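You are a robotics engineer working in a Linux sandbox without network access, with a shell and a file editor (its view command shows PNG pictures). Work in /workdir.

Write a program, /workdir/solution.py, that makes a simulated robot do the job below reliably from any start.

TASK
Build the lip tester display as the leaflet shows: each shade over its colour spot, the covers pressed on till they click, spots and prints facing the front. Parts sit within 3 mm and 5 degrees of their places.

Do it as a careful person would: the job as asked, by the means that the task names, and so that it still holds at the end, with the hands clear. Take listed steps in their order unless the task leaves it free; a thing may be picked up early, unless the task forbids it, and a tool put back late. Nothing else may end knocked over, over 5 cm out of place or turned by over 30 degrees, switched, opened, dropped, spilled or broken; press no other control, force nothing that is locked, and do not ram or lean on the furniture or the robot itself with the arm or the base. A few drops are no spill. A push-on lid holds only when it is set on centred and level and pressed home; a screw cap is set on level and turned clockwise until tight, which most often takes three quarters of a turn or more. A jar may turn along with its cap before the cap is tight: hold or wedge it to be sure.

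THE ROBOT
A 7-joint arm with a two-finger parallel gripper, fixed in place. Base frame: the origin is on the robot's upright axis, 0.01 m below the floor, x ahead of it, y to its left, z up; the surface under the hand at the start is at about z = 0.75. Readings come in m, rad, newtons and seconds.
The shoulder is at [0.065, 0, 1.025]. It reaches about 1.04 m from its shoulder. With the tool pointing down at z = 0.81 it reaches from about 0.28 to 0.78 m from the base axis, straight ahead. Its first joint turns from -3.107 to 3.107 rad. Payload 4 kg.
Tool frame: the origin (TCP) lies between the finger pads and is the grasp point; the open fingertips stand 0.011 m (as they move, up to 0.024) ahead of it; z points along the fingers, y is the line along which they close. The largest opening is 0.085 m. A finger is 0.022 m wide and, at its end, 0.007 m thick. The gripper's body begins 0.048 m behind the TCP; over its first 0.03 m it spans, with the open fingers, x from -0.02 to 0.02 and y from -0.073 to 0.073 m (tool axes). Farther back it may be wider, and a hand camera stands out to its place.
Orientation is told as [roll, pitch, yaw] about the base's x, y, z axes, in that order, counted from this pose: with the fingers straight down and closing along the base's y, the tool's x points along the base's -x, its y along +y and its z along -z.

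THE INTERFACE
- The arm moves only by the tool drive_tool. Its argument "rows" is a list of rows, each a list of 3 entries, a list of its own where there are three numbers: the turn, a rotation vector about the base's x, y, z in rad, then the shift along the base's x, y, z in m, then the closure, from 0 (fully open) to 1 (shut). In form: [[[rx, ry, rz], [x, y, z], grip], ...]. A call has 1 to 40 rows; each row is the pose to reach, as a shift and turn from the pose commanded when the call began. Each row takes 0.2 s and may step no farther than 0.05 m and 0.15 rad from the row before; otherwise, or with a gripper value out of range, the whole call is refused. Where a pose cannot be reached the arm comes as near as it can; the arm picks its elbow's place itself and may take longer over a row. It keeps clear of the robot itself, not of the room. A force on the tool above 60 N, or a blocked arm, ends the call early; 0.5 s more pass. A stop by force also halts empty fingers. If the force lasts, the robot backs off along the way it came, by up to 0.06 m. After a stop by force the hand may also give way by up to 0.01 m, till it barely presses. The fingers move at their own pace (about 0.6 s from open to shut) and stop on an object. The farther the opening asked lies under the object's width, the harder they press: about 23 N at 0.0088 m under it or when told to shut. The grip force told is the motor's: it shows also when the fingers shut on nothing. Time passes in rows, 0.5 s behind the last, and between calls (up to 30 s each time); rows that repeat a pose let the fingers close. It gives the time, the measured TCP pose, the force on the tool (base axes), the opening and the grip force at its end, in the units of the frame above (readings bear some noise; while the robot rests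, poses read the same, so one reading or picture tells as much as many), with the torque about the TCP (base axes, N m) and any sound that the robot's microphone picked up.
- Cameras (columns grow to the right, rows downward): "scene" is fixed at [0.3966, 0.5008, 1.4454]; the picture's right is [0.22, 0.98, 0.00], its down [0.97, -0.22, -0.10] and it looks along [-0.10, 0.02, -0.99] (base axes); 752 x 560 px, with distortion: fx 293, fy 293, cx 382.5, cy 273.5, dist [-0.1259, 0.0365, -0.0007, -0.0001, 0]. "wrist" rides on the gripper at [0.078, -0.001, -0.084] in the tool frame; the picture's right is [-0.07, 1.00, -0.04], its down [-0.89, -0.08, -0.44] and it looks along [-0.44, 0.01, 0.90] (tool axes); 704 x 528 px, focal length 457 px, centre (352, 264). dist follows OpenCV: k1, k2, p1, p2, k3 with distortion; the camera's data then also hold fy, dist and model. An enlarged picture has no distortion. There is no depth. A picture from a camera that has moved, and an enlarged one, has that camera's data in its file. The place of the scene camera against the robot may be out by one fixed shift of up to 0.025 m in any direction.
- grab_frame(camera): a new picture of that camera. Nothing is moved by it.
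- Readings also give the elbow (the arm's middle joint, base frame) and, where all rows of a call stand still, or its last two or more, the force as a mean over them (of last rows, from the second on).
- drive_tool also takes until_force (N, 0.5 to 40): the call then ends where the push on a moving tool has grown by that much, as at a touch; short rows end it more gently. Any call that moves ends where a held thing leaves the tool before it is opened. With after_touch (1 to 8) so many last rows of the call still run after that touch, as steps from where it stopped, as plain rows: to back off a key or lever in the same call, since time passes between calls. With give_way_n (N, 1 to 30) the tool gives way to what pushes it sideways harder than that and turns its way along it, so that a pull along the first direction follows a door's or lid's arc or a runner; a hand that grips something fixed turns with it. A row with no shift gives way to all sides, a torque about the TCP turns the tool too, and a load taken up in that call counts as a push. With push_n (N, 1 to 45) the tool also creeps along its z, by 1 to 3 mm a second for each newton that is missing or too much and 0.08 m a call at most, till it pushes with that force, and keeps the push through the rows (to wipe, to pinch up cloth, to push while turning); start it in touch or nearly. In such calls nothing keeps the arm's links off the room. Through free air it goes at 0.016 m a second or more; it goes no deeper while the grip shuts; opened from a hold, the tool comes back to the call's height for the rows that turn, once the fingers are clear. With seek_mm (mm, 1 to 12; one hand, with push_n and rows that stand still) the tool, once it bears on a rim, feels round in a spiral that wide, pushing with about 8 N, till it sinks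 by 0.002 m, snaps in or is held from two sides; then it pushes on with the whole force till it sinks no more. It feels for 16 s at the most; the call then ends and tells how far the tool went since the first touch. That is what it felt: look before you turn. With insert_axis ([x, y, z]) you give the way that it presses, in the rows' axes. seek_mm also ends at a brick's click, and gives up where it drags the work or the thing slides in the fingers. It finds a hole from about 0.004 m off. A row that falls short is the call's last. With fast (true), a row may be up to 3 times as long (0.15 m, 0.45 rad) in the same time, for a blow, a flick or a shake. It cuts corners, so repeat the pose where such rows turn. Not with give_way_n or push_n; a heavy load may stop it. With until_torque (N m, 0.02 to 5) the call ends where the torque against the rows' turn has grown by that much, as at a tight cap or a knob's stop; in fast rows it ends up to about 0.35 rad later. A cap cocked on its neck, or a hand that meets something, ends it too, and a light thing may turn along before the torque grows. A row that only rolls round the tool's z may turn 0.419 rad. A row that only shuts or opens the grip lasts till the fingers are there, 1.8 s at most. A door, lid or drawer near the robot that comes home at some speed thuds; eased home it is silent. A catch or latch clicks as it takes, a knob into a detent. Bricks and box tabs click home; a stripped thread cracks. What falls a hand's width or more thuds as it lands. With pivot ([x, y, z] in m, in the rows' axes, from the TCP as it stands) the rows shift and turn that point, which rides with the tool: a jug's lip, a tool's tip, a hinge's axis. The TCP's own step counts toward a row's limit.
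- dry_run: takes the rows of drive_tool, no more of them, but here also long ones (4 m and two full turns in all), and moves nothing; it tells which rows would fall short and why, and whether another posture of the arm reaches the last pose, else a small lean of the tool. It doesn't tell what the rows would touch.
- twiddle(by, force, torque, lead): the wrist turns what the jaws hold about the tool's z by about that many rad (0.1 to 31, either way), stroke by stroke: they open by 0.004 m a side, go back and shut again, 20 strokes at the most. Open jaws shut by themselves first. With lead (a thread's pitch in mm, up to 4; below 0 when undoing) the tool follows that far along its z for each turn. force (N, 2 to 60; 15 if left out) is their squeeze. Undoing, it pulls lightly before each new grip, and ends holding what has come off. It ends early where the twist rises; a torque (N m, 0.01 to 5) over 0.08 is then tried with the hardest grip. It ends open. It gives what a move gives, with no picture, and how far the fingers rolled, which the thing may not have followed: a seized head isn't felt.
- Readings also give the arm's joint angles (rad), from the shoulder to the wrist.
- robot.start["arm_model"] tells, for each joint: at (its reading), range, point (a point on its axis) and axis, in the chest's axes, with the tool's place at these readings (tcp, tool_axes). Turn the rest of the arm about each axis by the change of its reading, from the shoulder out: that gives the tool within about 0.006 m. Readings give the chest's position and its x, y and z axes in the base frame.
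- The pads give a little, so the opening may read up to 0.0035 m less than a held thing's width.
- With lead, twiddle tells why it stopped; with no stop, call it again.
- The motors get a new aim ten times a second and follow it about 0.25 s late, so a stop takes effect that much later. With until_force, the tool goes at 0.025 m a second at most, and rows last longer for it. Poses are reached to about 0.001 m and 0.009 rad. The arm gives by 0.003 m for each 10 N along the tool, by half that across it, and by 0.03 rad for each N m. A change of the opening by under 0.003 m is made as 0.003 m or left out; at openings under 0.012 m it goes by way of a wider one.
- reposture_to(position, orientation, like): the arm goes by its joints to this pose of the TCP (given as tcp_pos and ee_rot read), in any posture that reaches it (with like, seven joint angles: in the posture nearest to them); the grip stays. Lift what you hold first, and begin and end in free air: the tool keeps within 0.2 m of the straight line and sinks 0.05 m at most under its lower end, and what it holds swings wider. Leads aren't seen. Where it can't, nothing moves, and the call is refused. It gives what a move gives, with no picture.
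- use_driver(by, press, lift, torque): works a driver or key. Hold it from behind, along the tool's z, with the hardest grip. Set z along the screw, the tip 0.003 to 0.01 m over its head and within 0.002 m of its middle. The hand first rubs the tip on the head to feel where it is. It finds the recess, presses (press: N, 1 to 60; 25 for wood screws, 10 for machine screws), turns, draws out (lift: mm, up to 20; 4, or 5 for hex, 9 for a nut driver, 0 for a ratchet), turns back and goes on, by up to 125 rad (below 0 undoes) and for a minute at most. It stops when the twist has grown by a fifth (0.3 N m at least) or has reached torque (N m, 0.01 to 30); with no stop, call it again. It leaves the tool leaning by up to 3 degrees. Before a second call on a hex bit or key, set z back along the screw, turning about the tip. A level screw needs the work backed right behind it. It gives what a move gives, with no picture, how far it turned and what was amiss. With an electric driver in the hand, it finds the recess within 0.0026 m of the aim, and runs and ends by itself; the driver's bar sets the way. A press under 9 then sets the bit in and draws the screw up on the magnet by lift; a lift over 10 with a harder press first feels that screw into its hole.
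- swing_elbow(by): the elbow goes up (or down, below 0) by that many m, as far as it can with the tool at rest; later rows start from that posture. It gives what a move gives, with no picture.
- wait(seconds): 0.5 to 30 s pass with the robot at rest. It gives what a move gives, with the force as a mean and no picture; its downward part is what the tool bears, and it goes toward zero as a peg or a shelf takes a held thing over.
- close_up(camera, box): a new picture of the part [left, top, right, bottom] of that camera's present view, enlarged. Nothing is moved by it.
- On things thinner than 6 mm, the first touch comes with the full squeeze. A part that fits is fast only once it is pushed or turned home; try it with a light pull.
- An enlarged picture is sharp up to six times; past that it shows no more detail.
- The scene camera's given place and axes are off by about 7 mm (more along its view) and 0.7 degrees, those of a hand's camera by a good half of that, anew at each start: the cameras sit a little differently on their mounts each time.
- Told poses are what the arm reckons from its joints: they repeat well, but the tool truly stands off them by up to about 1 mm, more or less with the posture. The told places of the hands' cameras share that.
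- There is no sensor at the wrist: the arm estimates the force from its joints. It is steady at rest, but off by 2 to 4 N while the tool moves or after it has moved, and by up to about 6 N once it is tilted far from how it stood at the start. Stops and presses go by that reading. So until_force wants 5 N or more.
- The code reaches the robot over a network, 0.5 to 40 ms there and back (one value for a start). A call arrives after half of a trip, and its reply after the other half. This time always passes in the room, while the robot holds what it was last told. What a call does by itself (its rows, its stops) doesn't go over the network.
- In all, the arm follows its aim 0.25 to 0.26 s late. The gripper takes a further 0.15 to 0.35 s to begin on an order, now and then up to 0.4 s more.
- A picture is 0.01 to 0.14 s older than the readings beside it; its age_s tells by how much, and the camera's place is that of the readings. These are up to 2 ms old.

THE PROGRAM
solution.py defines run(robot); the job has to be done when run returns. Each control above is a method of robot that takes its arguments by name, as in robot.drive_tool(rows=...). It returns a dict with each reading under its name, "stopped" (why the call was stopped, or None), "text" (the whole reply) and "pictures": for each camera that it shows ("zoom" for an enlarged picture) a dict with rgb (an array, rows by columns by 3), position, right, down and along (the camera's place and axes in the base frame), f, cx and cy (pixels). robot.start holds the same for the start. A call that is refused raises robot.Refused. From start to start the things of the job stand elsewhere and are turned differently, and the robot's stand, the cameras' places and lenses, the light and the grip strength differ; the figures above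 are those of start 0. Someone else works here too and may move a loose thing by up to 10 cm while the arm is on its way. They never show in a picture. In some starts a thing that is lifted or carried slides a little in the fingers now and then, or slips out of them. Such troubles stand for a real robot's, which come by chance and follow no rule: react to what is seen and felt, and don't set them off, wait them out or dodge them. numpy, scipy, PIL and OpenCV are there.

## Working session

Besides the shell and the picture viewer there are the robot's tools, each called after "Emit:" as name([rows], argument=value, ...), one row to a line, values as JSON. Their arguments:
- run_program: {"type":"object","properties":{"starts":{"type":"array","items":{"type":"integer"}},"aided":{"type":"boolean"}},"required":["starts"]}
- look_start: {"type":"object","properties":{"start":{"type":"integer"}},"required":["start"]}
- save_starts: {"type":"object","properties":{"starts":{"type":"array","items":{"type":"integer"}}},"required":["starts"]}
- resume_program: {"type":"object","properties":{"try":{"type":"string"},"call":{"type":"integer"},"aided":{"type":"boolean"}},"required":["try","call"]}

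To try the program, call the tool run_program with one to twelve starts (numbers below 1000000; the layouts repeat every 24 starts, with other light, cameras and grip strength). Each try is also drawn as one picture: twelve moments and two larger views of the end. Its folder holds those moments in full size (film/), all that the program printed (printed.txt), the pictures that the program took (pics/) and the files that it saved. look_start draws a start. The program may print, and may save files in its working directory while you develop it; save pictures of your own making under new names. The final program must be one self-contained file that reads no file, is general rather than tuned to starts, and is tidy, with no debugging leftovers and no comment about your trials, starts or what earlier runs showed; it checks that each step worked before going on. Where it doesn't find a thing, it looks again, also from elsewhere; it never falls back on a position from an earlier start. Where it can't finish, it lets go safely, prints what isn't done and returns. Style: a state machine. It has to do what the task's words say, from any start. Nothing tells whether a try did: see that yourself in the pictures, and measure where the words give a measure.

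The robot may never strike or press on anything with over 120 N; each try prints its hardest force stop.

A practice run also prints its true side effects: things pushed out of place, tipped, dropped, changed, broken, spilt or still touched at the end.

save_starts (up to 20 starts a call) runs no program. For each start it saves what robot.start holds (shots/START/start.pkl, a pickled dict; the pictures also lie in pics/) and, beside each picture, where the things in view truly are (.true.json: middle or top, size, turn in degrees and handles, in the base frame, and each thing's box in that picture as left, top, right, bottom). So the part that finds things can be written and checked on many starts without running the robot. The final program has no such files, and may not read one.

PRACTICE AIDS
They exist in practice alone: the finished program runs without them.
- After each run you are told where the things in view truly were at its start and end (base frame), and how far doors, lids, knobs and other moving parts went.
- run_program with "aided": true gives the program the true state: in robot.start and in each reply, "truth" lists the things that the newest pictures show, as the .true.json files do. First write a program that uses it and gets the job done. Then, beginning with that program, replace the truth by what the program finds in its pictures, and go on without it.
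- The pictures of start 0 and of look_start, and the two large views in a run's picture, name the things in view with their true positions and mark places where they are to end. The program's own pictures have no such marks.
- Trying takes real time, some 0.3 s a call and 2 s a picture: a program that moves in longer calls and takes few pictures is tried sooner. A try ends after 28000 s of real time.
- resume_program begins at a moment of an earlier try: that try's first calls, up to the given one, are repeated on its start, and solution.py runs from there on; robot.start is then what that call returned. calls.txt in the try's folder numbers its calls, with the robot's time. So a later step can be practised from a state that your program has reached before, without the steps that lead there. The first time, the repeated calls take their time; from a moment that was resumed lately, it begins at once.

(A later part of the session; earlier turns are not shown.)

```bash
cd /workdir && cat src/10_head* src/20_kit* src/30_vision*
```

```text
"""Builds the lip tester display.

The wrist camera finds the parts by fitting edge models of the kit, a planner chooses grasps that are in reach
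and clear of everything seen, and each part is felt into its seat. A state machine runs the leaflet's steps.
Lengths are in metres, except in the kit's drawings, which are in millimetres at nominal size.
Poses are 4 x 4 matrices in the base frame.
"""
import itertools
from collections import Counter, namedtuple
from contextlib import suppress
from functools import lru_cache, partial

import cv2
import numpy as np
from numpy.linalg import inv as inverse
from scipy.cluster.hierarchy import fclusterdata
from scipy.optimize import linear_sum_assignment
from scipy.spatial.transform import Rotation

X, Y, Z = np.eye(3)
MM = 0.001


class Trouble(Exception):
    """A step did not work out."""


# ---------------------------------------------------------------- geometry

def unit(v):
    v = np.asarray(v, float)
    return v / np.maximum(np.linalg.norm(v, axis=-1, keepdims=True), 1e-12)


def wrap(angle):
    return (angle + np.pi) % (2 * np.pi) - np.pi


def heading(v):
    return np.arctan2(v[1], v[0])


def level(angle):
    """The level unit vector with this heading."""
    return np.array([np.cos(angle), np.sin(angle), 0.0])


def between(a, b):
    return np.arccos(np.clip(unit(a) @ unit(b), -1, 1))


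def turn(rotvec):
    return cv2.Rodrigues(np.asarray(rotvec, float))[0]


def rotvec_of(matrix):
    return Rotation.from_matrix(matrix[:3, :3]).as_rotvec()


def pose(position=(0, 0, 0), axes=np.eye(3)):
    result = np.eye(4)
    result[:3, :3], result[:3, 3] = axes, position
    return result


def apply(frame, points):
    return np.asarray(points, float) @ frame[:3, :3].T + frame[:3, 3]


def shifted(frame, shift):
    return pose(frame[:3, 3] + shift, frame[:3, :3])


def turned(frame, rotvec, pivot):
    rotation = turn(rotvec)
    return pose(pivot + rotation @ (frame[:3, 3] - pivot), rotation @ frame[:3, :3])


def swing(a, b):
    """The smallest rotation vector that takes direction a to direction b."""
    return unit(np.cross(a, b)) * between(a, b)


def apart(a, b):
    """Distance and angle between two poses."""
    cosine = (np.sum(a[:3, :3] * b[:3, :3]) - 1) / 2
    return np.linalg.norm(a[:3, 3] - b[:3, 3]), np.arccos(np.clip(cosine, -1, 1))


class Solid:
    """A box, or a cylinder about its own z."""

    def __init__(self, frame, half, round_=False):
        self.frame, self.half, self.round = frame, np.asarray(half, float), round_
        self.centre, self.radius = frame[:3, 3], np.linalg.norm(half)

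    def moved(self, frame):
        return Solid(frame @ self.frame, self.half, self.round)

    def distance(self, points):
        """Signed distance of points from the surface."""
        q = np.abs((points - self.centre) @ self.frame[:3, :3])
        if self.round:
            q = np.stack([np.hypot(q[..., 0], q[..., 1]), q[..., 2]], -1) - self.half[1:]
        else:
            q = q - self.half
        return np.linalg.norm(np.maximum(q, 0), axis=-1) + np.minimum(q.max(-1), 0)

    def hides(self, points, eye, grow):
        """Which points have this solid, grown by a margin, between them and the eye."""
        half = self.half + grow
        start = (points - self.centre) @ self.frame[:3, :3]
        way = (eye - points) @ self.frame[:3, :3] + 1e-12
        a, b = (-half - start) / way, (half - start) / way
        enter, leave = np.minimum(a, b), np.maximum(a, b)
        if self.round:
            square = (way[:, :2] ** 2).sum(1)
            middle = -(start[:, :2] * way[:, :2]).sum(1) / square
            spread = middle ** 2 - ((start[:, :2] ** 2).sum(1) - half[0] ** 2) / square
            spread = np.sign(spread) * np.sqrt(np.abs(spread))
            enter[:, 0], leave[:, 0] = middle - spread, middle + spread
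        return np.maximum(enter.max(1), 0) < np.minimum(leave.min(1), 1)

    def surface(self, step):
        """Points all over the surface, about a step apart."""
        axes = [np.linspace(-1, 1, int(np.ceil(2 * h / step)) + 1) for h in self.half]
        grid = np.stack(np.meshgrid(*axes), -1).reshape(-1, 3)
        grid = grid[np.abs(grid).max(1) == 1]
        if self.round:
            grid[:, :2] = unit(grid[:, :2]) * np.abs(grid[:, :2]).max(1, keepdims=True)
        return apply(self.frame, grid * self.half)


def box(x, y, z, round_=False):
    """A solid from its spans in mm; a single number stands for a span to both sides."""
    spans = np.array([(-s, s) if np.isscalar(s) else sorted(s) for s in (x, y, z)], float) * MM
    return Solid(pose(spans.mean(1)), (spans[:, 1] - spans[:, 0]) / 2, round_)


def rod(radius, low, high):
    return box(radius, radius, (low, high), True)
# ---------------------------------------------------------------- the kit
# Each part has its origin in the middle of its foot, z up and its front toward -y.
# Edges are rows of a point and the edge's direction there.

def line(a, b, count):
    a, b = np.array(a, float), np.array(b, float)
    share = (np.arange(count)[:, None] + 1) / (count + 1)
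    return np.hstack([(a + share * (b - a)) * MM, np.tile(unit(b - a), (count, 1))])


def outline(corners, step):
    pairs = zip(corners, corners[1:])
    return np.vstack([line(a, b, max(1, round(np.linalg.norm(np.subtract(a, b)) / step))) for a, b in pairs])


def rectangle(width, depth, z, step, x=0.0, y=0.0):
    signs = [(-1, -1), (1, -1), (1, 1), (-1, 1), (-1, -1)]
    return outline([(x + i * width / 2, y + j * depth / 2, z) for i, j in signs], step)


def circle(radius, z, count, x=0.0, y=0.0):
    angle = np.arange(count) * 2 * np.pi / count
    cos, sin = np.cos(angle), np.sin(angle)
    return np.c_[(x + radius * cos) * MM, (y + radius * sin) * MM, np.full(count, z * MM), -sin, cos, 0 * angle]


def card_edges(width, thickness, height, step):
    corners = [(-width / 2, height), (-width / 2, 0), (width / 2, 0), (width / 2, height)]
    faces = [outline([(x, y, z) for x, z in corners], height / 8) for y in (-thickness / 2, thickness / 2)]
    ends = [line((x, -thickness / 2, z), (x, thickness / 2, z), 2) for x, z in corners]
    return [rectangle(width, thickness, height, step)] + faces + ends


class Kind:
    """The drawing of one kind of thing. Tubes are (radius, low, high) of round parts and give their silhouettes."""

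    def __init__(self, name, edges, solids, tubes=()):
        self.name, self.edges, self.solids, self.tubes = name, np.vstack(edges), solids, tubes
        self.height = max(s.centre[2] + s.half[2] for s in solids)
        self.skin = np.vstack([s.surface(0.006 if s.radius < 0.07 else 0.01) for s in solids])


POCKETS = (-60, -20, 20, 60)
TRAY_POCKETS = (-63, -21, 21, 63)
PANEL_PROFILE = [(-45, 0), (-45, 36), (-33, 36), (-33, 46), (-17, 46), (-17, 36), (-2, 36), (-2, 76), (13.5, 76),
                 (13.5, 86), (29.5, 86), (29.5, 76), (45, 76), (45, 0), (-45, 0)]

BASE = Kind('display base',
            [rectangle(230, 154, 24, 6), rectangle(9.6, 92, 24, 12, 95, 10), rectangle(9.6, 92, 24, 12, -95, 10),
             rectangle(164, 7.5, 24, 16, 0, 67), rectangle(123.5, 6.7, 24, 16, -40, -61.5),
             circle(15.2, 24, 20, 62, -55)],
            [box(115, 77, (0, 24))])
PANEL = Kind('side panel',
             [outline([(x, y, z) for y, z in PANEL_PROFILE], 5) for x in (-4, 4)]
             + [line((-4, y, z), (4, y, z), 3 if z else 6) for y, z in PANEL_PROFILE[1:]],
             [box(4, 45, (0, 36)), box(4, (-2, 45), (30, 76)), box(4, (-33, -17), (30, 47)),
              box(4, (13.5, 29.5), (70, 87))])
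LIPSTICK_BAR, GLOSS_BAR = (
    Kind(name,
         [rectangle(216, 38, 18, 6), rectangle(216, 38, 0, 12)] + [rectangle(9.1, 17.2, 18, 5, x) for x in (-95, 95)]
         + [circle(radius + chamfer, z, 12, x) for x in POCKETS for chamfer, z in ((0, 17.4), (1.7, 18))],
         [box(108, 19, (0, 18))])
    for name, radius in (('lipstick bar', 10.9), ('gloss bar', 9.4)))
HEADER = Kind('header card', card_edges(160, 5, 200, 8), [box(80, 2.5, (0, 200))])
STRIP = Kind('price strip', card_edges(120, 4, 38, 6), [box(60, 2, (0, 38))])
LIPSTICK = Kind('lipstick',
                [circle(10.2, 0.5, 24), circle(10.4, 28, 24), circle(7, 48, 16), circle(2, 67, 4)],
                [rod(10.5, 0, 28), rod(7, 27, 48), rod(5.7, 47, 60), rod(2.5, 59, 67)],
                [(10.5, 0, 28), (7, 28, 48), (5.7, 48, 58)])
GLOSS = Kind('lip gloss', [circle(9, 0.5, 24), circle(9, 52, 16), circle(9, 81.3, 24)], [rod(9, 0, 81.5)],
             [(9, 0, 82)])
COVER = Kind('cover', [circle(10.4, 0, 32), circle(10.5, 42, 16), circle(10.5, 45.3, 24)], [rod(10.5, 0, 45.5)],
             [(10.4, 0, 45)])
CUP = Kind('wand cup', [circle(13.7, 0.5, 28), circle(13.9, 49.7, 24), circle(11, 50, 20)],
           [rod(14, 0, 50), rod(9, 49, 63)], [(14, 0, 50)])
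RACK = Kind('panel rack', [rectangle(190, 150, 26, 6, 0, 1.5)], [box(95, (-73.5, 76.5), (0, 26))])
FULL_RACK = Kind('full rack', [RACK.edges, rectangle(120, 4, 43, 10, 0, -56.5), rectangle(160, 5, 205, 10, 0, 56.5)],
                 RACK.solids)
TRAY = Kind('tester tray', [rectangle(173, 172, 14, 8)] + [circle(11.4, 14, 12, x, 2.5) for x in TRAY_POCKETS],
            [box(86.5, 86, (0, 14))])
BARS = (LIPSTICK_BAR, GLOSS_BAR)
STOCK = {PANEL: 2, LIPSTICK_BAR: 1, GLOSS_BAR: 1, HEADER: 1, STRIP: 1, CUP: 1, GLOSS: 4, LIPSTICK: 4, COVER: 4}
BASE_SLOTS = ((PANEL, (-95, 10, 8)), (PANEL, (95, 10, 8)), (CUP, (62, -55, 8)), (STRIP, (-40, -61.5, 8)),
              (HEADER, (0, 67, 8)))
RACK_SLOTS = ((STRIP, -56.5, 0.0), (PANEL, -19.4, np.pi / 2), (PANEL, 19.4, np.pi / 2), (HEADER, 56.5, 0.0))


class Part:
    """A thing on the table and where it is believed to be."""

    def __init__(self, kind, frame, scale):
        self.kind, self.frame, self.scale = kind, frame, scale
        self.match = 0.0
        self.known = kind in (CUP, COVER)
        self.colour = None
        self.holder = None
        self.views = []

    def at(self, frame):
        return Part(self.kind, frame, self.scale)

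    def point(self, *place):
        """Where a place of the drawing is."""
        return apply(self.frame, np.array(place, float) * MM * self.scale)

    def seat(self, x, y, z, yaw=0.0):
        """The pose of something that stands at a place of the drawing."""
        return pose(self.point(x, y, z), self.frame[:3, :3] @ turn(Z * yaw))

    @property
    def centre(self):
        return self.point(0, 0, self.kind.height / MM / 2)

    @property
    def axis(self):
        return self.frame[:3, 2]

    @property
    def upright(self):
        return self.axis[2] > 0.9

    def solids(self):
        return [Solid(self.frame @ pose(s.centre * self.scale), s.half * self.scale, s.round)
                for s in self.kind.solids]

    def skin(self):
        return apply(self.frame, self.kind.skin * self.scale)

    def edges(self, eye):
        """Edge points and directions in the part's own frame, with the silhouettes that this eye sees."""
        edges = [self.kind.edges]
        eye = apply(inverse(self.frame), eye) / self.scale
        for radius, low, high in self.kind.tubes:
            ratio = radius * MM / max(np.hypot(eye[0], eye[1]), 1e-9)
            if ratio < 0.3:
                for side in (-1, 1):
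                    rim = level(heading(eye) + side * np.arccos(ratio)) * radius
                    edges.append(line(rim + Z * low, rim + Z * high, round((high - low) / 5)))
        edges = np.vstack(edges)
        return edges[:, :3], edges[:, 3:]


# ---------------------------------------------------------------- the hand

OPEN = 0.085


def tip_reach(gap):
    """How far the fingertips stand ahead of the TCP at this opening."""
    return np.sqrt(0.057 ** 2 - (gap / 2 - 0.006) ** 2) - 0.0327


def link(a, b, width):
    """A bar of the finger's linkage between two joints (y, z)."""
    a, b = np.r_[0, a] * MM, np.r_[0, b] * MM
    along = unit(b - a)
    return box(width, 6.5, (-4, np.linalg.norm(b - a) / MM + 4)).moved(pose(a, np.c_[X, np.cross(along, X), along]))


def finger_solids(gap):
    g, t = gap / 2 / MM, tip_reach(gap) / MM
    root, inner, outer = np.array([(13.2, -77.5), (g + 7.5, t - 44.5), (g + 25.5, t - 51)])
    knuckle = [np.interp(g, (0, 13.5, 42.5), places) for places in ((55.5, 59.5, 64), (-63.7, -70, -87.6))]
    finger = [box(11, (g, g + 7.5), (t - 37.5, t)), box(7.5, (g + 7, g + 13.3), (t - 40, t - 7)),
              link(inner, outer, 14), link(inner, (2 * inner + root) / 3, 14), link((3 * inner + 2 * root) / 5, root, 19.5),
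              link(outer, knuckle, 14), link(knuckle, (35, -87), 7)]
    return [solid.moved(pose(axes=turn(Z * angle))) for solid in finger for angle in (0, np.pi)]


HAND_BODY = [box(15, 24, (-64, -49)), box(20, 43, (-100, -64)), box(30, 36, (-100, -78)), rod(41, -340, -96),
             box((60, 102), 22, (-135, -88)), box((38, 70), 10, (-142, -115)), box((38, 86), 47, (-180, -145)),
             box((-56, -28), 20, (-130, -86))]
# ---------------------------------------------------------------- pictures

class View:
    """A picture of the wrist camera. The mount is the correction of the camera's told pose, shared by all views."""

    def __init__(self, picture, mount, blockers=()):
        axes = np.array([picture['right'], picture['down'], picture['along']]).T
        self.told = pose(picture['position'], turn(rotvec_of(axes)))
        self.mount, self.blockers = mount, list(blockers)
        self.focal, self.middle = picture['f'], np.array([picture['cx'], picture['cy']]) - 0.5
        self.rgb = np.asarray(picture['rgb'])
        self.size = np.array(self.rgb.shape[1::-1])
        self.tones = cv2.GaussianBlur(np.sqrt(self.rgb.astype(np.float32) + 6) * 16, (0, 0), 0.7)
        self.grain = np.median(np.linalg.norm(self.tones[::4, 2::4] - self.tones[::4, :-2:4], axis=2)) / 2

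    @property
    def frame(self):
        return self.told @ self.mount

    @property
    def eye(self):
        return self.frame[:3, 3]

    def project(self, points):
        local = apply(inverse(self.frame), points)
        return local[..., :2] / np.maximum(local[..., 2:], 1e-3) * self.focal + self.middle

    def rays(self, pixels):
        return unit(np.c_[(pixels - self.middle) / self.focal, np.ones(len(pixels))] @ self.frame[:3, :3].T)

    def frames(self, points, border=4):
        pixels = self.project(points)
        return np.all((pixels > border) & (pixels < self.size - 1 - border), -1)

    def sees(self, points, solids=(), own=()):
        """Which points are in the picture and hidden by nothing known."""
        return self.frames(points) & in_sight(points, self.eye, [(own, -0.0007), (solids, 0), (self.blockers, 0.0007)])

    def colours(self, points):
        pixels = self.project(points).astype(np.float32).reshape(-1, points.shape[-2], 2)
        found = cv2.remap(self.rgb, pixels, None, cv2.INTER_LINEAR, borderMode=cv2.BORDER_REPLICATE)
        return found.reshape(points.shape).astype(float)

    def edges_near(self, points, directions, reach):
        """Looks across each model edge. Gives the pixels found, the normals, the offsets and the strengths."""
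        pixels = self.project(points)
        along = unit(self.project(points + directions * 1e-4) - pixels)
        across = along[:, ::-1] * [-1, 1]
        span = int(np.ceil(max(2.5, reach * self.focal / np.linalg.norm(points.mean(0) - self.eye))))
        steps = np.arange(-span - 2, span + 3)
        grid = (pixels[:, None, None] + steps[:, None] * across[:, None, None]
                + np.arange(-2, 3)[:, None, None] * along[:, None, None]).astype(np.float32)
        patch = cv2.remap(self.tones, grid.reshape(-1, len(steps), 2), None, cv2.INTER_LINEAR,
                          borderMode=cv2.BORDER_REPLICATE).reshape(len(points), 5, len(steps), 3)
        profile = patch.mean(1)
        slope = np.linalg.norm(profile[:, 2:] - profile[:, :-2], axis=2) / 2
        askew = np.linalg.norm(patch[:, 3] - patch[:, 1], axis=2)[:, 2:-2] / 2
        here = slope[:, 1:-1]
        peaks = np.where((here >= slope[:, :-2]) & (here >= slope[:, 2:]) & (askew < 0.5 * here + self.grain), here, 0)
        best = (np.sqrt(peaks) * np.exp(-0.5 * (steps[2:-2] / span) ** 2)).argmax(1)
        rows = np.arange(len(points))
        before, top, after = (slope[rows, best + k] for k in range(3))
        offset = steps[best + 2] + np.clip((before - after) / np.minimum(before - 2 * top + after, -1e-6) / 2, -0.5, 0.5)
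        return pixels + offset[:, None] * across, across, offset, peaks[rows, best] / (1.2 + 1.5 * self.grain)

    def from_above(self, corner, cell, size):
        """The picture laid on the level plane through the corner of a grid, and where it is valid."""
        local = inverse(self.frame)
        plane = np.c_[local[:3, 0] * cell, local[:3, 1] * cell, apply(local, corner)]
        warp = np.array([[self.focal, 0, self.middle[0]], [0, self.focal, self.middle[1]], [0, 0, 1]]) @ plane
        valid = np.zeros(self.rgb.shape[:2], np.uint8)
        valid[4:-4, 4:-4] = 1
        for solid in self.blockers:
            corners = Solid(solid.frame, solid.half + 0.003).surface(1.0)
            if apply(local, corners)[:, 2].min() > 0.005:
                cv2.fillConvexPoly(valid, cv2.convexHull(self.project(corners).astype(np.int32)), 0)
        blur = 0.4 * cell * self.focal / (self.eye[2] - corner[2])
        tones = cv2.GaussianBlur(self.tones, (0, 0), blur) if blur > 0.5 else self.tones
        flags = cv2.INTER_LINEAR | cv2.WARP_INVERSE_MAP
        return cv2.warpPerspective(tones, warp, size, flags=flags), cv2.warpPerspective(valid, warp, size, flags=flags)


def in_sight(points, eye, groups):
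    """Which points the eye can see past groups of (solids, margin)."""
    clear = np.ones(len(points), bool)
    middle = points.mean(0)
    spread, way = np.linalg.norm(points - middle, axis=1).max(), unit(eye - middle)
    for solids, margin in groups:
        for solid in solids:
            offset = solid.centre - middle
            if offset @ offset - (offset @ way) ** 2 < (solid.radius + spread + 0.004) ** 2:
                clear &= ~solid.hides(points, eye, margin)
    return clear


def freedom(shifts=(), turns=()):
    """The ways in which a fit may move a part, each as long as it is likely to be."""
    return np.array([np.r_[v, 0, 0, 0] for v in shifts] + [np.r_[0, 0, 0, v] for v in turns])


def resting(part, slack=0.005, rise=0.0003, lean=0.0):
    """The freedom of a part that rests on something."""
    return freedom([X * slack, Y * slack, Z * rise], [Z * slack / np.ptp(part.kind.skin) * 3, X * lean, Y * lean])


def edge_equations(part, view, points, directions, reach):
    """For each edge found: its place, the gradient and size of its miss, and its weight."""
    places = apply(part.frame, points * part.scale)
    pixels, across, _, strength = view.edges_near(places, directions @ part.frame[:3, :3].T, reach)
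    normals = unit(np.cross(view.rays(pixels), view.rays(pixels + across[:, ::-1] * [-1, 1])))
    noise = np.hypot(0.0003, 0.7 * np.linalg.norm(places.mean(0) - view.eye) / view.focal)
    weight = np.clip(strength - 0.8, 0, 1) * min(1.0, 30 / len(points)) / noise ** 2
    return places, normals, ((places - view.eye) * normals).sum(1), weight


def visible_edges(part, views, solids):
    found, own = [], part.solids()
    for view in views:
        points, directions = part.edges(view.eye)
        places = apply(part.frame, points * part.scale)
        if view.frames(places).sum() >= 8:
            seen = view.sees(places, solids, own)
            if seen.sum() >= 8:
                found.append((view, points[seen], directions[seen]))
    return found


def agreement(part, sightings):
    """The share of the part's visible edges that the pictures bear out."""
    marks = [np.zeros(4)]
    for view, points, directions in sightings:
        places = apply(part.frame, points * part.scale)
        _, _, offset, strength = view.edges_near(places, directions @ part.frame[:3, :3].T, 0.001)
        near = np.abs(offset) < max(1.2, 0.0011 * view.focal / np.linalg.norm(places.mean(0) - view.eye))
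        marks.append(near * np.clip(strength - 0.5, 0, 1))
    return np.concatenate(marks).mean()


def fit(part, views, ways, solids=(), reach=0.004, sizing=0.0, mounting=0.0):
    """Moves a part until its edges lie on those in the pictures, and notes how well they then agree.

    With sizing its scale is fitted too, with mounting the camera's mount.
    """
    total = np.zeros(len(ways) + 7)
    reaches = [r for r in (0.016, 0.012, 0.008, 0.006, 0.004, 0.003, 0.002, 0.0015, 0.001) if r <= reach]
    sightings = visible_edges(part, views, solids)
    for span in reaches if sightings else ():
        rows, misses, weights, centre = [], [], [], part.centre
        for view, points, directions in sightings:
            places, normals, miss, weight = edge_equations(part, view, points, directions, span)
            camera = view.frame[:3, :3]
            rows.append(np.c_[np.c_[normals, np.cross(places - centre, normals)] @ ways.T,
                              ((places - part.frame[:3, 3]) * normals).sum(1) * sizing,
                              -normals @ camera * 0.004 * mounting,
                              -np.cross(places - view.eye, normals) @ camera * 0.008 * mounting])
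            misses.append(miss)
            weights.append(weight)
        rows, misses, weights = np.vstack(rows), np.concatenate(misses), np.concatenate(weights)
        step = np.zeros(len(total))
        for softness in (1.0, 0.6, 0.4, 0.4):
            trust = weights / (1 + ((misses + rows @ step) / (softness * span)) ** 2) ** 2
            step = -np.linalg.solve((rows.T * trust) @ rows + np.eye(len(total)), (rows.T * trust) @ misses + total)
        total += step
        motion = step[:-7] @ ways
        part.frame = shifted(turned(part.frame, motion[3:], centre), motion[:3])
        part.scale *= 1 + step[-7] * sizing
        if mounting:
            views[0].mount[:] = views[0].mount @ pose(step[-6:-3] * 0.004 * mounting, turn(step[-3:] * 0.008 * mounting))
    part.match = agreement(part, visible_edges(part, views, solids) if reach > 0.002 else sightings)
    return part


def firmness(tube, view):
    """How well the view bears out that a held tube's ends are still where they were when it was taken."""
    trial = fit(tube.at(tube.frame), [view], freedom(np.eye(3) * 0.0005), reach=0.0015)
    return agreement(trial, [(view, points[ring], directions[ring])
                             for _, points, directions in visible_edges(trial, [view], ())
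                             for ring in [directions[:, 2] == 0] if ring.any()])


BLUISH = unit([-0.4, -0.3, 1])


class Chart:
    """The directions of edges on level planes, averaged over views, in which parts are searched by template."""

    def __init__(self, views, low, high, cell):
        self.views, self.low, self.cell = views, np.array(low[:2], float), cell
        self.size = tuple(int(n) for n in np.ceil((np.array(high[:2]) - self.low) / cell))
        self.layers = {}

    def layer(self, height):
        key = round(height / 0.002)
        if key not in self.layers:
            total, count = 0, 0
            for view in self.views:
                tones, valid = view.from_above(np.r_[self.low, height], self.cell, self.size)
                dx, dy = (cv2.Sobel(tones, cv2.CV_32F, i, 1 - i, scale=1 / 8) for i in (1, 0))
                xx, yy, xy = (np.einsum('ijk,ijk->ij', a, b) for a, b in ((dx, dx), (dy, dy), (dx, dy)))
                valid = cv2.erode(valid, np.ones((3, 3))).astype(np.float32)
                total = total + np.dstack([xx - yy, 2 * xy]) * (valid / (xx + yy + (3 + view.grain) ** 2))[..., None]
                count = count + valid
            self.layers[key] = (total / (count + 0.3)[..., None]).astype(np.float32)
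        return self.layers[key]

    def outline_scores(self, part, yaws):
        """For each yaw, how well the part's level edges fit at each cell."""
        points, directions = part.edges(Z * 100)
        places, directions = apply(part.frame, points * part.scale), directions @ part.frame[:3, :3].T
        keep = (np.abs(directions[:, 2]) < 0.1) & (places[:, 2] > part.skin()[:, 2].min() + 0.003)
        places, directions = places[keep], directions[keep]
        half = int(np.linalg.norm(places[:, :2], axis=1).max() / self.cell) + 2
        heights = places[:, 2].round(4)
        layers = {h: cv2.copyMakeBorder(self.layer(h), *[half] * 4, cv2.BORDER_CONSTANT) for h in set(heights)}
        for yaw in yaws:
            cells = np.round((places @ turn(Z * yaw).T)[:, :2] / self.cell).astype(int) + half
            angle = 2 * (np.arctan2(directions[:, 1], directions[:, 0]) + yaw)
            score = 0
            for height, layer in layers.items():
                template, mine = np.zeros((2 * half + 1, 2 * half + 1, 2), np.float32), heights == height
                np.add.at(template, (cells[mine, 1], cells[mine, 0]), -np.c_[np.cos(angle), np.sin(angle)][mine])
                score = score + cv2.matchTemplate(layer, template / len(places), cv2.TM_CCORR)
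            yield score

    def stripe_scores(self, part, yaws):
        """For each yaw, how far a patch the size of the lying tube stands out in colour from all round it."""
        tones, valid = zip(*(view.from_above(np.r_[self.low, part.centre[2]], self.cell, self.size) for view in self.views))
        tones = sum(t * v[..., None] for t, v in zip(tones, valid)) / np.maximum(sum(valid), 1)[..., None]
        tones -= 0.8 * tones.mean(2, keepdims=True)
        length, radius = np.array([part.kind.height / 2, part.kind.solids[0].half[0]]) * part.scale / self.cell
        half = int(length + 2 * radius)
        y, x = np.mgrid[-half:half + 1, -half:half + 1]
        covered = cv2.erode(np.minimum(sum(valid), 1), np.ones((half, half)))
        for yaw in yaws:
            along, across = (x * np.cos(yaw) + y * np.sin(yaw)) / length, (y * np.cos(yaw) - x * np.sin(yaw)) / radius
            middle = (np.abs(along) < 0.8) & (np.abs(across) < 0.8)
            around = [(np.abs(along) < 0.8) & (np.abs(across - side) < 0.35) for side in (-1.45, 1.45)]
            around += [(np.abs(along - side) < 0.15) & (np.abs(across) < 0.8) for side in (-1.15, 1.15)]
            steps = np.array([cv2.filter2D(tones, -1, middle / middle.sum() - patch / patch.sum()) for patch in around])
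            steps = (steps * (BLUISH if part.kind is COVER else unit(steps.sum(0)))).sum(3)
            yield covered * (steps[:2].min(0) + steps.min(0))

    def search(self, part, yaws, count, by_colour=False):
        """The best places for a part whose middle is at x = y = 0, as copies of it, shifted and turned about z."""
        best, best_yaw = np.zeros(self.size[::-1], np.float32), np.zeros(self.size[::-1])
        scores = self.stripe_scores if by_colour else self.outline_scores
        for yaw, score in zip(yaws, scores(part, yaws)):
            best_yaw[score > best] = yaw
            best = np.maximum(best, score)
        found = []
        for _ in range(count):
            _, score, _, (i, j) = cv2.minMaxLoc(best)
            if score <= 0:
                break
            place = np.r_[self.low + np.array([i, j]) * self.cell, 0]
            found.append(part.at(pose(place, turn(Z * best_yaw[j, i])) @ part.frame))
            found[-1].match = score
            cv2.circle(best, (i, j), int(0.012 / self.cell), 0, -1)
        return found
```

```bash
cd /workdir && cat src/40_scene*
```

```text
# ---------------------------------------------------------------- colours

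def tint(rgb):
    """A colour without its brightness."""
    rgb = np.asarray(rgb, float) + 4
    return rgb / rgb.sum(-1, keepdims=True)


def pair_shades(spots, tubes):
    """For each spot the index of the tube with its shade, and how clearly (about 1) the least clear two differ."""
    spots, tubes = (np.c_[tint(rgb), 0.12 * np.log(np.sum(rgb, axis=1) + 12)] for rgb in (spots, tubes))
    order = linear_sum_assignment(((spots[:, None] - tubes) ** 2).sum(2))[1]
    steps = [a - b for a, b in itertools.combinations(np.stack([spots, tubes[order]], 1), 2)]
    return order, min((spot @ tube / (spot @ spot) for spot, tube in steps), default=1.0)


def side_colour(part, views, solids, low, high):
    """The colour of a round part's side between two heights of its drawing, or None where no view shows it."""
    samples = []
    for view in views:
        eye = apply(inverse(part.frame), view.eye)
        if np.hypot(eye[0], eye[1]) > 0.3 * abs(eye[2]):
            points = np.array([part.point(*level(heading(eye) + side) * part.kind.tubes[0][0] + Z * z)
                               for side in (-0.6, -0.3, 0.3, 0.6) for z in np.linspace(low, high, 6)])
            samples.extend(view.colours(points)[view.sees(points, solids)])
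    return np.median(samples, axis=0) if len(samples) > 8 else None


def face_colours(part, views, solids, places, normal):
    """The colours at places of a flat face in the view that shows them best, or None."""
    points, normal = np.array([part.point(*place) for place in places]), part.frame[:3, :3] @ normal
    for view in sorted(views, key=lambda v: -unit(v.eye - points.mean(0)) @ normal):
        if unit(view.eye - points.mean(0)) @ normal > 0.22 and view.sees(points, solids).all():
            return view.colours(points)
    return None


def spot_colours(bar, views, solids):
    """The colours of the spots on the bar's front: none if it is plain, None if it is not seen."""
    places = [(x + dx, -19, z) for x in POCKETS + (-80, -40, 40, 80) for dx in (-4, 0, 4) for z in (8, 9, 10)]
    colours = face_colours(bar, views, solids, places, -Y)
    if colours is None:
        return None
    colours = np.median(colours.reshape(8, 9, 3), axis=1)
    contrast = np.linalg.norm(tint(colours[:4]) - np.median(tint(colours[4:]), axis=0), axis=1)
    return list(colours[:4]) if np.median(contrast) > 0.09 else []


def whiteness(bar, solids):
    """How far its bright top and wide pockets speak for a bar being the lipstick bar."""
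    wide, narrow = (fit(Part(kind, bar.frame, bar.scale), bar.views, resting(bar, 0.001), solids, 0.002).match
                    for kind in BARS)
    points = np.array([bar.point(x, y, 18) for x in (-80, -40, 0, 40, 80) for y in (-12, 12)])
    shades = [shade for view in bar.views for shade in view.colours(points)[view.sees(points, solids)].mean(1)]
    return wide - narrow + (0.3 * np.log(np.percentile(shades, 30) / 150) if shades else 0)


def print_contrast(card, views, solids):
    """How much the colour changes over the card's front, or None if that is not seen."""
    width, thickness, height = card.kind.solids[0].half / MM * 2
    heights = np.linspace(max(25, height * 0.6), height * 0.88, 8)
    places = [(x, -thickness / 2, z) for x in np.linspace(-0.4, 0.4, 40) * width for z in heights]
    colours = face_colours(card, views, solids, places, -Y)
    if colours is None:
        return None
    shades = np.log(colours.sum(1) + 30).reshape(40, 8)
    return np.abs(np.diff(shades, axis=0)).mean(0).max()


# ---------------------------------------------------------------- fitting parts as they rest

def ranked(parts):
    return sorted(parts, key=lambda part: -part.match)


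def best_of(parts):
    return ranked(parts)[0]


def fit_propped(part, views, solids):
    """A fitted copy of a part that lies, maybe with one end up on something."""
    views = [view for view in views if view.frames(part.centre)]
    sizes = np.ptp(part.kind.skin, axis=0)
    if part.kind.tubes:
        tilts = [np.cross(Z, part.axis) * rise + Z * yaw for rise in (0, -0.33, 0.33) for yaw in (0, -0.25, 0.25)]
    else:
        tilts = [0 * Z] + [np.cross(Z, axis) * rise / size for axis, size in zip(part.frame[:3, :3].T, sizes)
                           for rise in (-0.048, -0.032, -0.016, 0.016, 0.032, 0.048)
                           if abs(axis[2]) < 0.7 and abs(rise) < 0.6 * size]
    ways, reach = resting(part, 0.004, 0.005, 0.2), 0.006 if part.kind.tubes else 0.012
    return best_of(fit(part.at(turned(part.frame, tilt, part.centre)), views, ways, solids, reach) for tilt in tilts)


def fit_lying(part, views, solids):
    """A fitted copy of a lying part. Of a tube's two ends, shape or colour tells the top."""
    ways, height = resting(part, 0.003, 0.004, 0.1), part.kind.height / MM

    def turned_over(tube):
        return tube.at(turned(tube.frame, tube.frame[:3, 0] * np.pi, tube.centre))

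    trials = [part] + [turned_over(part)] * (part.kind in (LIPSTICK, CUP))
    part = best_of(fit_propped(trial, views, solids) for trial in trials)
    if part.match < 0.3:
        return part
    if part.kind in (COVER, GLOSS):
        fit(part, views, ways, solids)
        foot, top = (side_colour(part, views, solids, z, z + 2) for z in (1, height - 3))
        if foot is not None and top is not None and (tint(top).min() < tint(foot).min()) != (part.kind is COVER):
            part = turned_over(part)
    return fit(part, views, ways, solids, 0.003)


def tipped(part, axis, moves):
    """Copies of a part tipped over the edges of its foot at both ends of an axis, so far that it moves this much."""
    half = part.kind.solids[0].half @ axis
    for side, move in itertools.product((-1, 1), moves):
        rotvec = part.frame[:3, :3] @ np.cross(Z, axis) * side * move / max(2 * half, part.kind.height)
        yield part.at(turned(part.frame, rotvec, part.point(*axis * side * half / MM)))


def fit_standing(part, views, solids, slack):
    """A fitted copy of a standing part. The header may lean in its slot."""
    trials, ways = [part.at(part.frame)], resting(part, slack)
    if part.kind is HEADER:
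        trials += tipped(part, Y, (0.004, 0.008, 0.012))
        ways = np.vstack([ways, np.r_[-0.1 * part.frame[:3, 1], part.frame[:3, 0]] * 0.03])
    return best_of(fit(trial, views, ways, solids, slack) for trial in trials)


def fit_askew(part, views, solids):
    """A fitted copy of a standing part whose foot may have caught on a rim."""
    ways = resting(part, 0.003, 0.003, 0.004 / np.ptp(part.kind.skin))
    trials = (trial for axis in (X, Y) for trial in tipped(part, axis, (0.005, 0.01, 0.016, 0.024)))
    return best_of(fit(trial, views, ways, solids) for trial in trials)


# ---------------------------------------------------------------- other things on the table

def textured_points(views):
    """Points in space from features that two views share."""
    sift, matcher, points = cv2.SIFT_create(700), cv2.BFMatcher(), [np.zeros((0, 3))]
    features = [(view, *sift.detectAndCompute(cv2.cvtColor(view.rgb, cv2.COLOR_RGB2GRAY), None)) for view in views]
    for (a, keys_a, marks_a), (b, keys_b, marks_b) in itertools.combinations(features, 2):
        if min(len(keys_a), len(keys_b)) < 10 or not 0.08 < np.linalg.norm(a.eye - b.eye) < 0.4:
            continue
        pairs = [m for m, n in matcher.knnMatch(marks_a, marks_b, k=2) if m.distance < 0.8 * n.distance]
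        if pairs:
            ray_a = a.rays(np.array([keys_a[m.queryIdx].pt for m in pairs]))
            ray_b = b.rays(np.array([keys_b[m.trainIdx].pt for m in pairs]))
            normal, base = np.cross(ray_a, ray_b), b.eye - a.eye
            depth = (np.cross(base, ray_b) * normal).sum(1) / np.maximum((normal ** 2).sum(1), 1e-9)
            good = (np.abs(unit(normal) @ base) < 0.0012) & (depth > 0.1) & (depth < 0.8)
            points.append((a.eye + depth[:, None] * ray_a)[good])
    return np.unique(np.vstack(points).round(3), axis=0)


def board_through(points, floor):
    """The leaning board that most of the points lie on, or None."""
    triples = points[np.random.default_rng(0).integers(len(points), size=(300, 3))]
    normals = unit(np.cross(triples[:, 1] - triples[:, 0], triples[:, 2] - triples[:, 0]))
    on = np.abs(normals @ points.T - (normals * triples[:, 0]).sum(1, keepdims=True)) < 0.004
    on &= (np.hypot(normals[:, 0], normals[:, 1]) > 0.4)[:, None]
    points = points[on[on.sum(1).argmax()]]
    if len(points) < 15:
        return None
    middle = points.mean(0)
    normal = np.linalg.svd(points - middle, full_matrices=False)[2][2]
    normal *= np.sign(normal[2])
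    across = unit(np.cross(Z, normal))
    up = np.cross(normal, across)
    foot = middle + up * (floor - middle[2]) / up[2]
    along = (points - foot) @ across / MM
    return box((along.min() - 45, along.max() + 45), (-10, 420), (-60, 2)).moved(pose(foot, np.c_[across, up, normal]))


def clutter_in(views, known, floor):
    """Solids for the printed things that are not of the kit: leaflets and cartons."""
    points = textured_points(views)
    keep = points[:, 2] > floor + 0.012
    for solid in known:
        keep &= solid.distance(points) > 0.015
    points, solids = points[keep], []
    if len(points) < 2:
        return solids
    groups = fclusterdata(points, 0.07, 'distance')
    for group in (points[groups == label] for label in np.unique(groups)):
        if len(group) >= 15 and group[:, 2].max() > floor + 0.07:
            solids.append(board_through(group, floor))
        elif len(group) >= 8 and np.median(group[:, 2]) < floor + 0.06:
            middle = np.median(group, axis=0)
            solids.append(rod(28, (floor - middle[2]) / MM, 0).moved(pose(middle)))
    return [solid for solid in solids if solid]


# ---------------------------------------------------------------- the table

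STANDING, LYING = np.eye(3), turn(Y * np.pi / 2)
FOUND = 0.5


def tumbles(kind):
    """The attitudes in which a kind of part is looked for when it does not stand as it should."""
    if kind.tubes:
        return [LYING]
    return [LYING, LYING.T, STANDING] if kind is PANEL else [STANDING]


class Place:
    """Where a part may be put: its pose on a holder, or on the table, and how deep it goes in."""

    def __init__(self, holder, frame, depth=None):
        self.holder, self.local, self.depth = holder, frame, depth or 0.0
        if holder:
            self.local = inverse(holder.frame) @ frame
            self.depth = depth or max(0.0, holder.kind.height * holder.scale - self.local[2, 3])

    @property
    def frame(self):
        return self.holder.frame @ self.local if self.holder else self.local


class Scene:
    """All that is known about the table."""

    def __init__(self, base):
        self.base, self.parts, self.clutter, self.vacant, self.missed = base, [base], [], [], {}
        self.floor, self.scale = base.frame[2, 3], base.scale

    def all(self, kind):
        return [part for part in self.parts if part.kind is kind]

    def lacks(self, kind):
        return len(self.all(kind)) < STOCK[kind]

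    def add(self, part, holder=None):
        part.holder = holder
        self.parts.append(part)
        return part

    def group(self, part):
        """The part and all that it carries."""
        return [part] + [p for child in self.parts if child.holder is part for p in self.group(child)]

    def move(self, part, frame):
        change = frame @ inverse(part.frame)
        for member in self.group(part):
            member.frame = change @ member.frame

    def solids(self, but=()):
        return [solid for part in self.parts if part not in but for solid in part.solids()]

    def obstacles(self, but=()):
        table = Solid(pose(Z * (self.floor - 0.1)), (3, 3, 0.1))
        return [*self.solids(but), *self.clutter, *itertools.chain(*self.missed.values()), table]

    def holder_of(self, part):
        """The base, rack or tray that a part stands on, or None."""
        return next((holder for holder in self.parts if holder.kind in (BASE, RACK, TRAY)
                     and holder.solids()[0].distance(np.r_[part.centre[:2], holder.centre[2]]) < 0), None)

    def forget(self, part):
        self.parts = [other for other in self.parts if other not in self.group(part)]

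    def miss(self, part):
        """Forgets a part that is not seen any more. The arm keeps clear of its place till it turns up."""
        self.missed[part.kind] = part.solids()
        self.forget(part)

    def lift(self, part):
        """Notes that a part has left its place."""
        if not part.holder:
            self.vacant += [part.point(x, 0, 0) for x in (-60, 0, 60)] if part.kind in BARS else [part.centre]
        part.holder = None

    def stops(self, part):
        """Places where a part can be put down for a new grip."""
        if part.kind in (PANEL, HEADER, STRIP):
            rack = self.all(RACK)[0]
            slots = [(rack, (0, y, 5), yaw) for kind, y, yaw in RACK_SLOTS if kind is part.kind]
            slots += [(self.base, foot, 0.0) for kind, foot in BASE_SLOTS if kind is part.kind]
            places = [Place(holder, holder.seat(*foot, yaw + half)) for holder, foot, yaw in slots for half in (0, np.pi)]
        else:
            attitudes = (STANDING, LYING.T) if part.kind.tubes and part.kind is not CUP else (STANDING, turn(Z * np.pi / 2))
            places = [Place(None, self.laid(part.kind, turn(Z * heading(spot - SHOULDER)) @ attitude, spot, self.floor).frame)
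                      for spot in self.vacant for attitude in attitudes]
        others = [solid for other in self.parts if other is not part for solid in other.solids()] + self.clutter

        def free(place):
            skin = part.at(place.frame).skin()
            skin = skin[skin[:, 2] > self.floor + 0.035] if place.holder else skin
            return all(solid.distance(skin).min() > (0.002 if place.holder else 0.025) for solid in others)

        return sorted(filter(free, places), key=lambda place: abs(np.linalg.norm(place.frame[:2, 3]) - 0.55))

    def laid(self, kind, attitude, spot, height):
        """A part that rests in this attitude on a surface, with its middle over a spot."""
        part = Part(kind, pose(axes=attitude), self.scale)
        return part.at(pose(np.r_[spot[:2] - part.centre[:2], height - part.skin()[:, 2].min()], attitude))

    def places(self, kind, chart, count, attitude, height, by_colour=False):
        """The likeliest places of a kind of thing at a height (mm) over the table that no known part takes up."""
        yaws, solids = np.arange(0, 2 * np.pi, 2.5 * chart.cell / np.ptp(kind.skin, axis=0).max()), self.solids()
        if kind.tubes:
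            yaws = [0.0] if attitude is STANDING else np.radians(np.arange(0, 180, 12))
        model = self.laid(kind, attitude, np.zeros(2), self.floor + height * MM * self.scale)
        places = chart.search(model, yaws, 2 * count + 100, by_colour)
        return itertools.islice((place for place in places if not self.taken(place, solids)), count)

    def standing(self, kind, chart, count):
        """Candidates for a thing that stands, fitted to the chart's views, the best first."""
        heights = {COVER: (14, 0, 24), GLOSS: (5,), PANEL: (5,), HEADER: (5,), STRIP: (5,)}.get(kind, (0,))
        solids = self.solids()
        return ranked(fit(part, chart.views, resting(part, 0.003), solids)
                      for height in heights for part in self.places(kind, chart, count, STANDING, height))

    def tumbled(self, kind, chart):
        """Candidates for a part that lies or leans, fitted to the chart's views, the best first."""
        heights, by_colour = ((3, 12, 24), (False, True)) if kind.tubes else ((0, 12, 24, 36, 48), (False,))
        solids = self.solids()
        return ranked(fit_lying(part, chart.views, solids)
                      for options in itertools.product(tumbles(kind), heights, by_colour)
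                      for part in self.places(kind, chart, 4, *options))

    def taken(self, part, solids):
        """Whether the part would be sunk into the table, or its middle in or against one of the solids."""
        room = 0.6 * part.kind.solids[0].half.min()
        return part.skin()[:, 2].min() < self.floor - 0.005 or any(
            np.linalg.norm(s.centre - part.centre) < s.radius + room and s.distance(part.centre) < room for s in solids)

    def adopt(self, candidates, count):
        """Adds the best of the candidates that keep clear of each other, up to a count."""
        added = []
        for part in ranked(candidates):
            if len(added) < count and part.match > FOUND and not self.taken(part, self.solids()):
                added.append(self.add(part))
        return added
```

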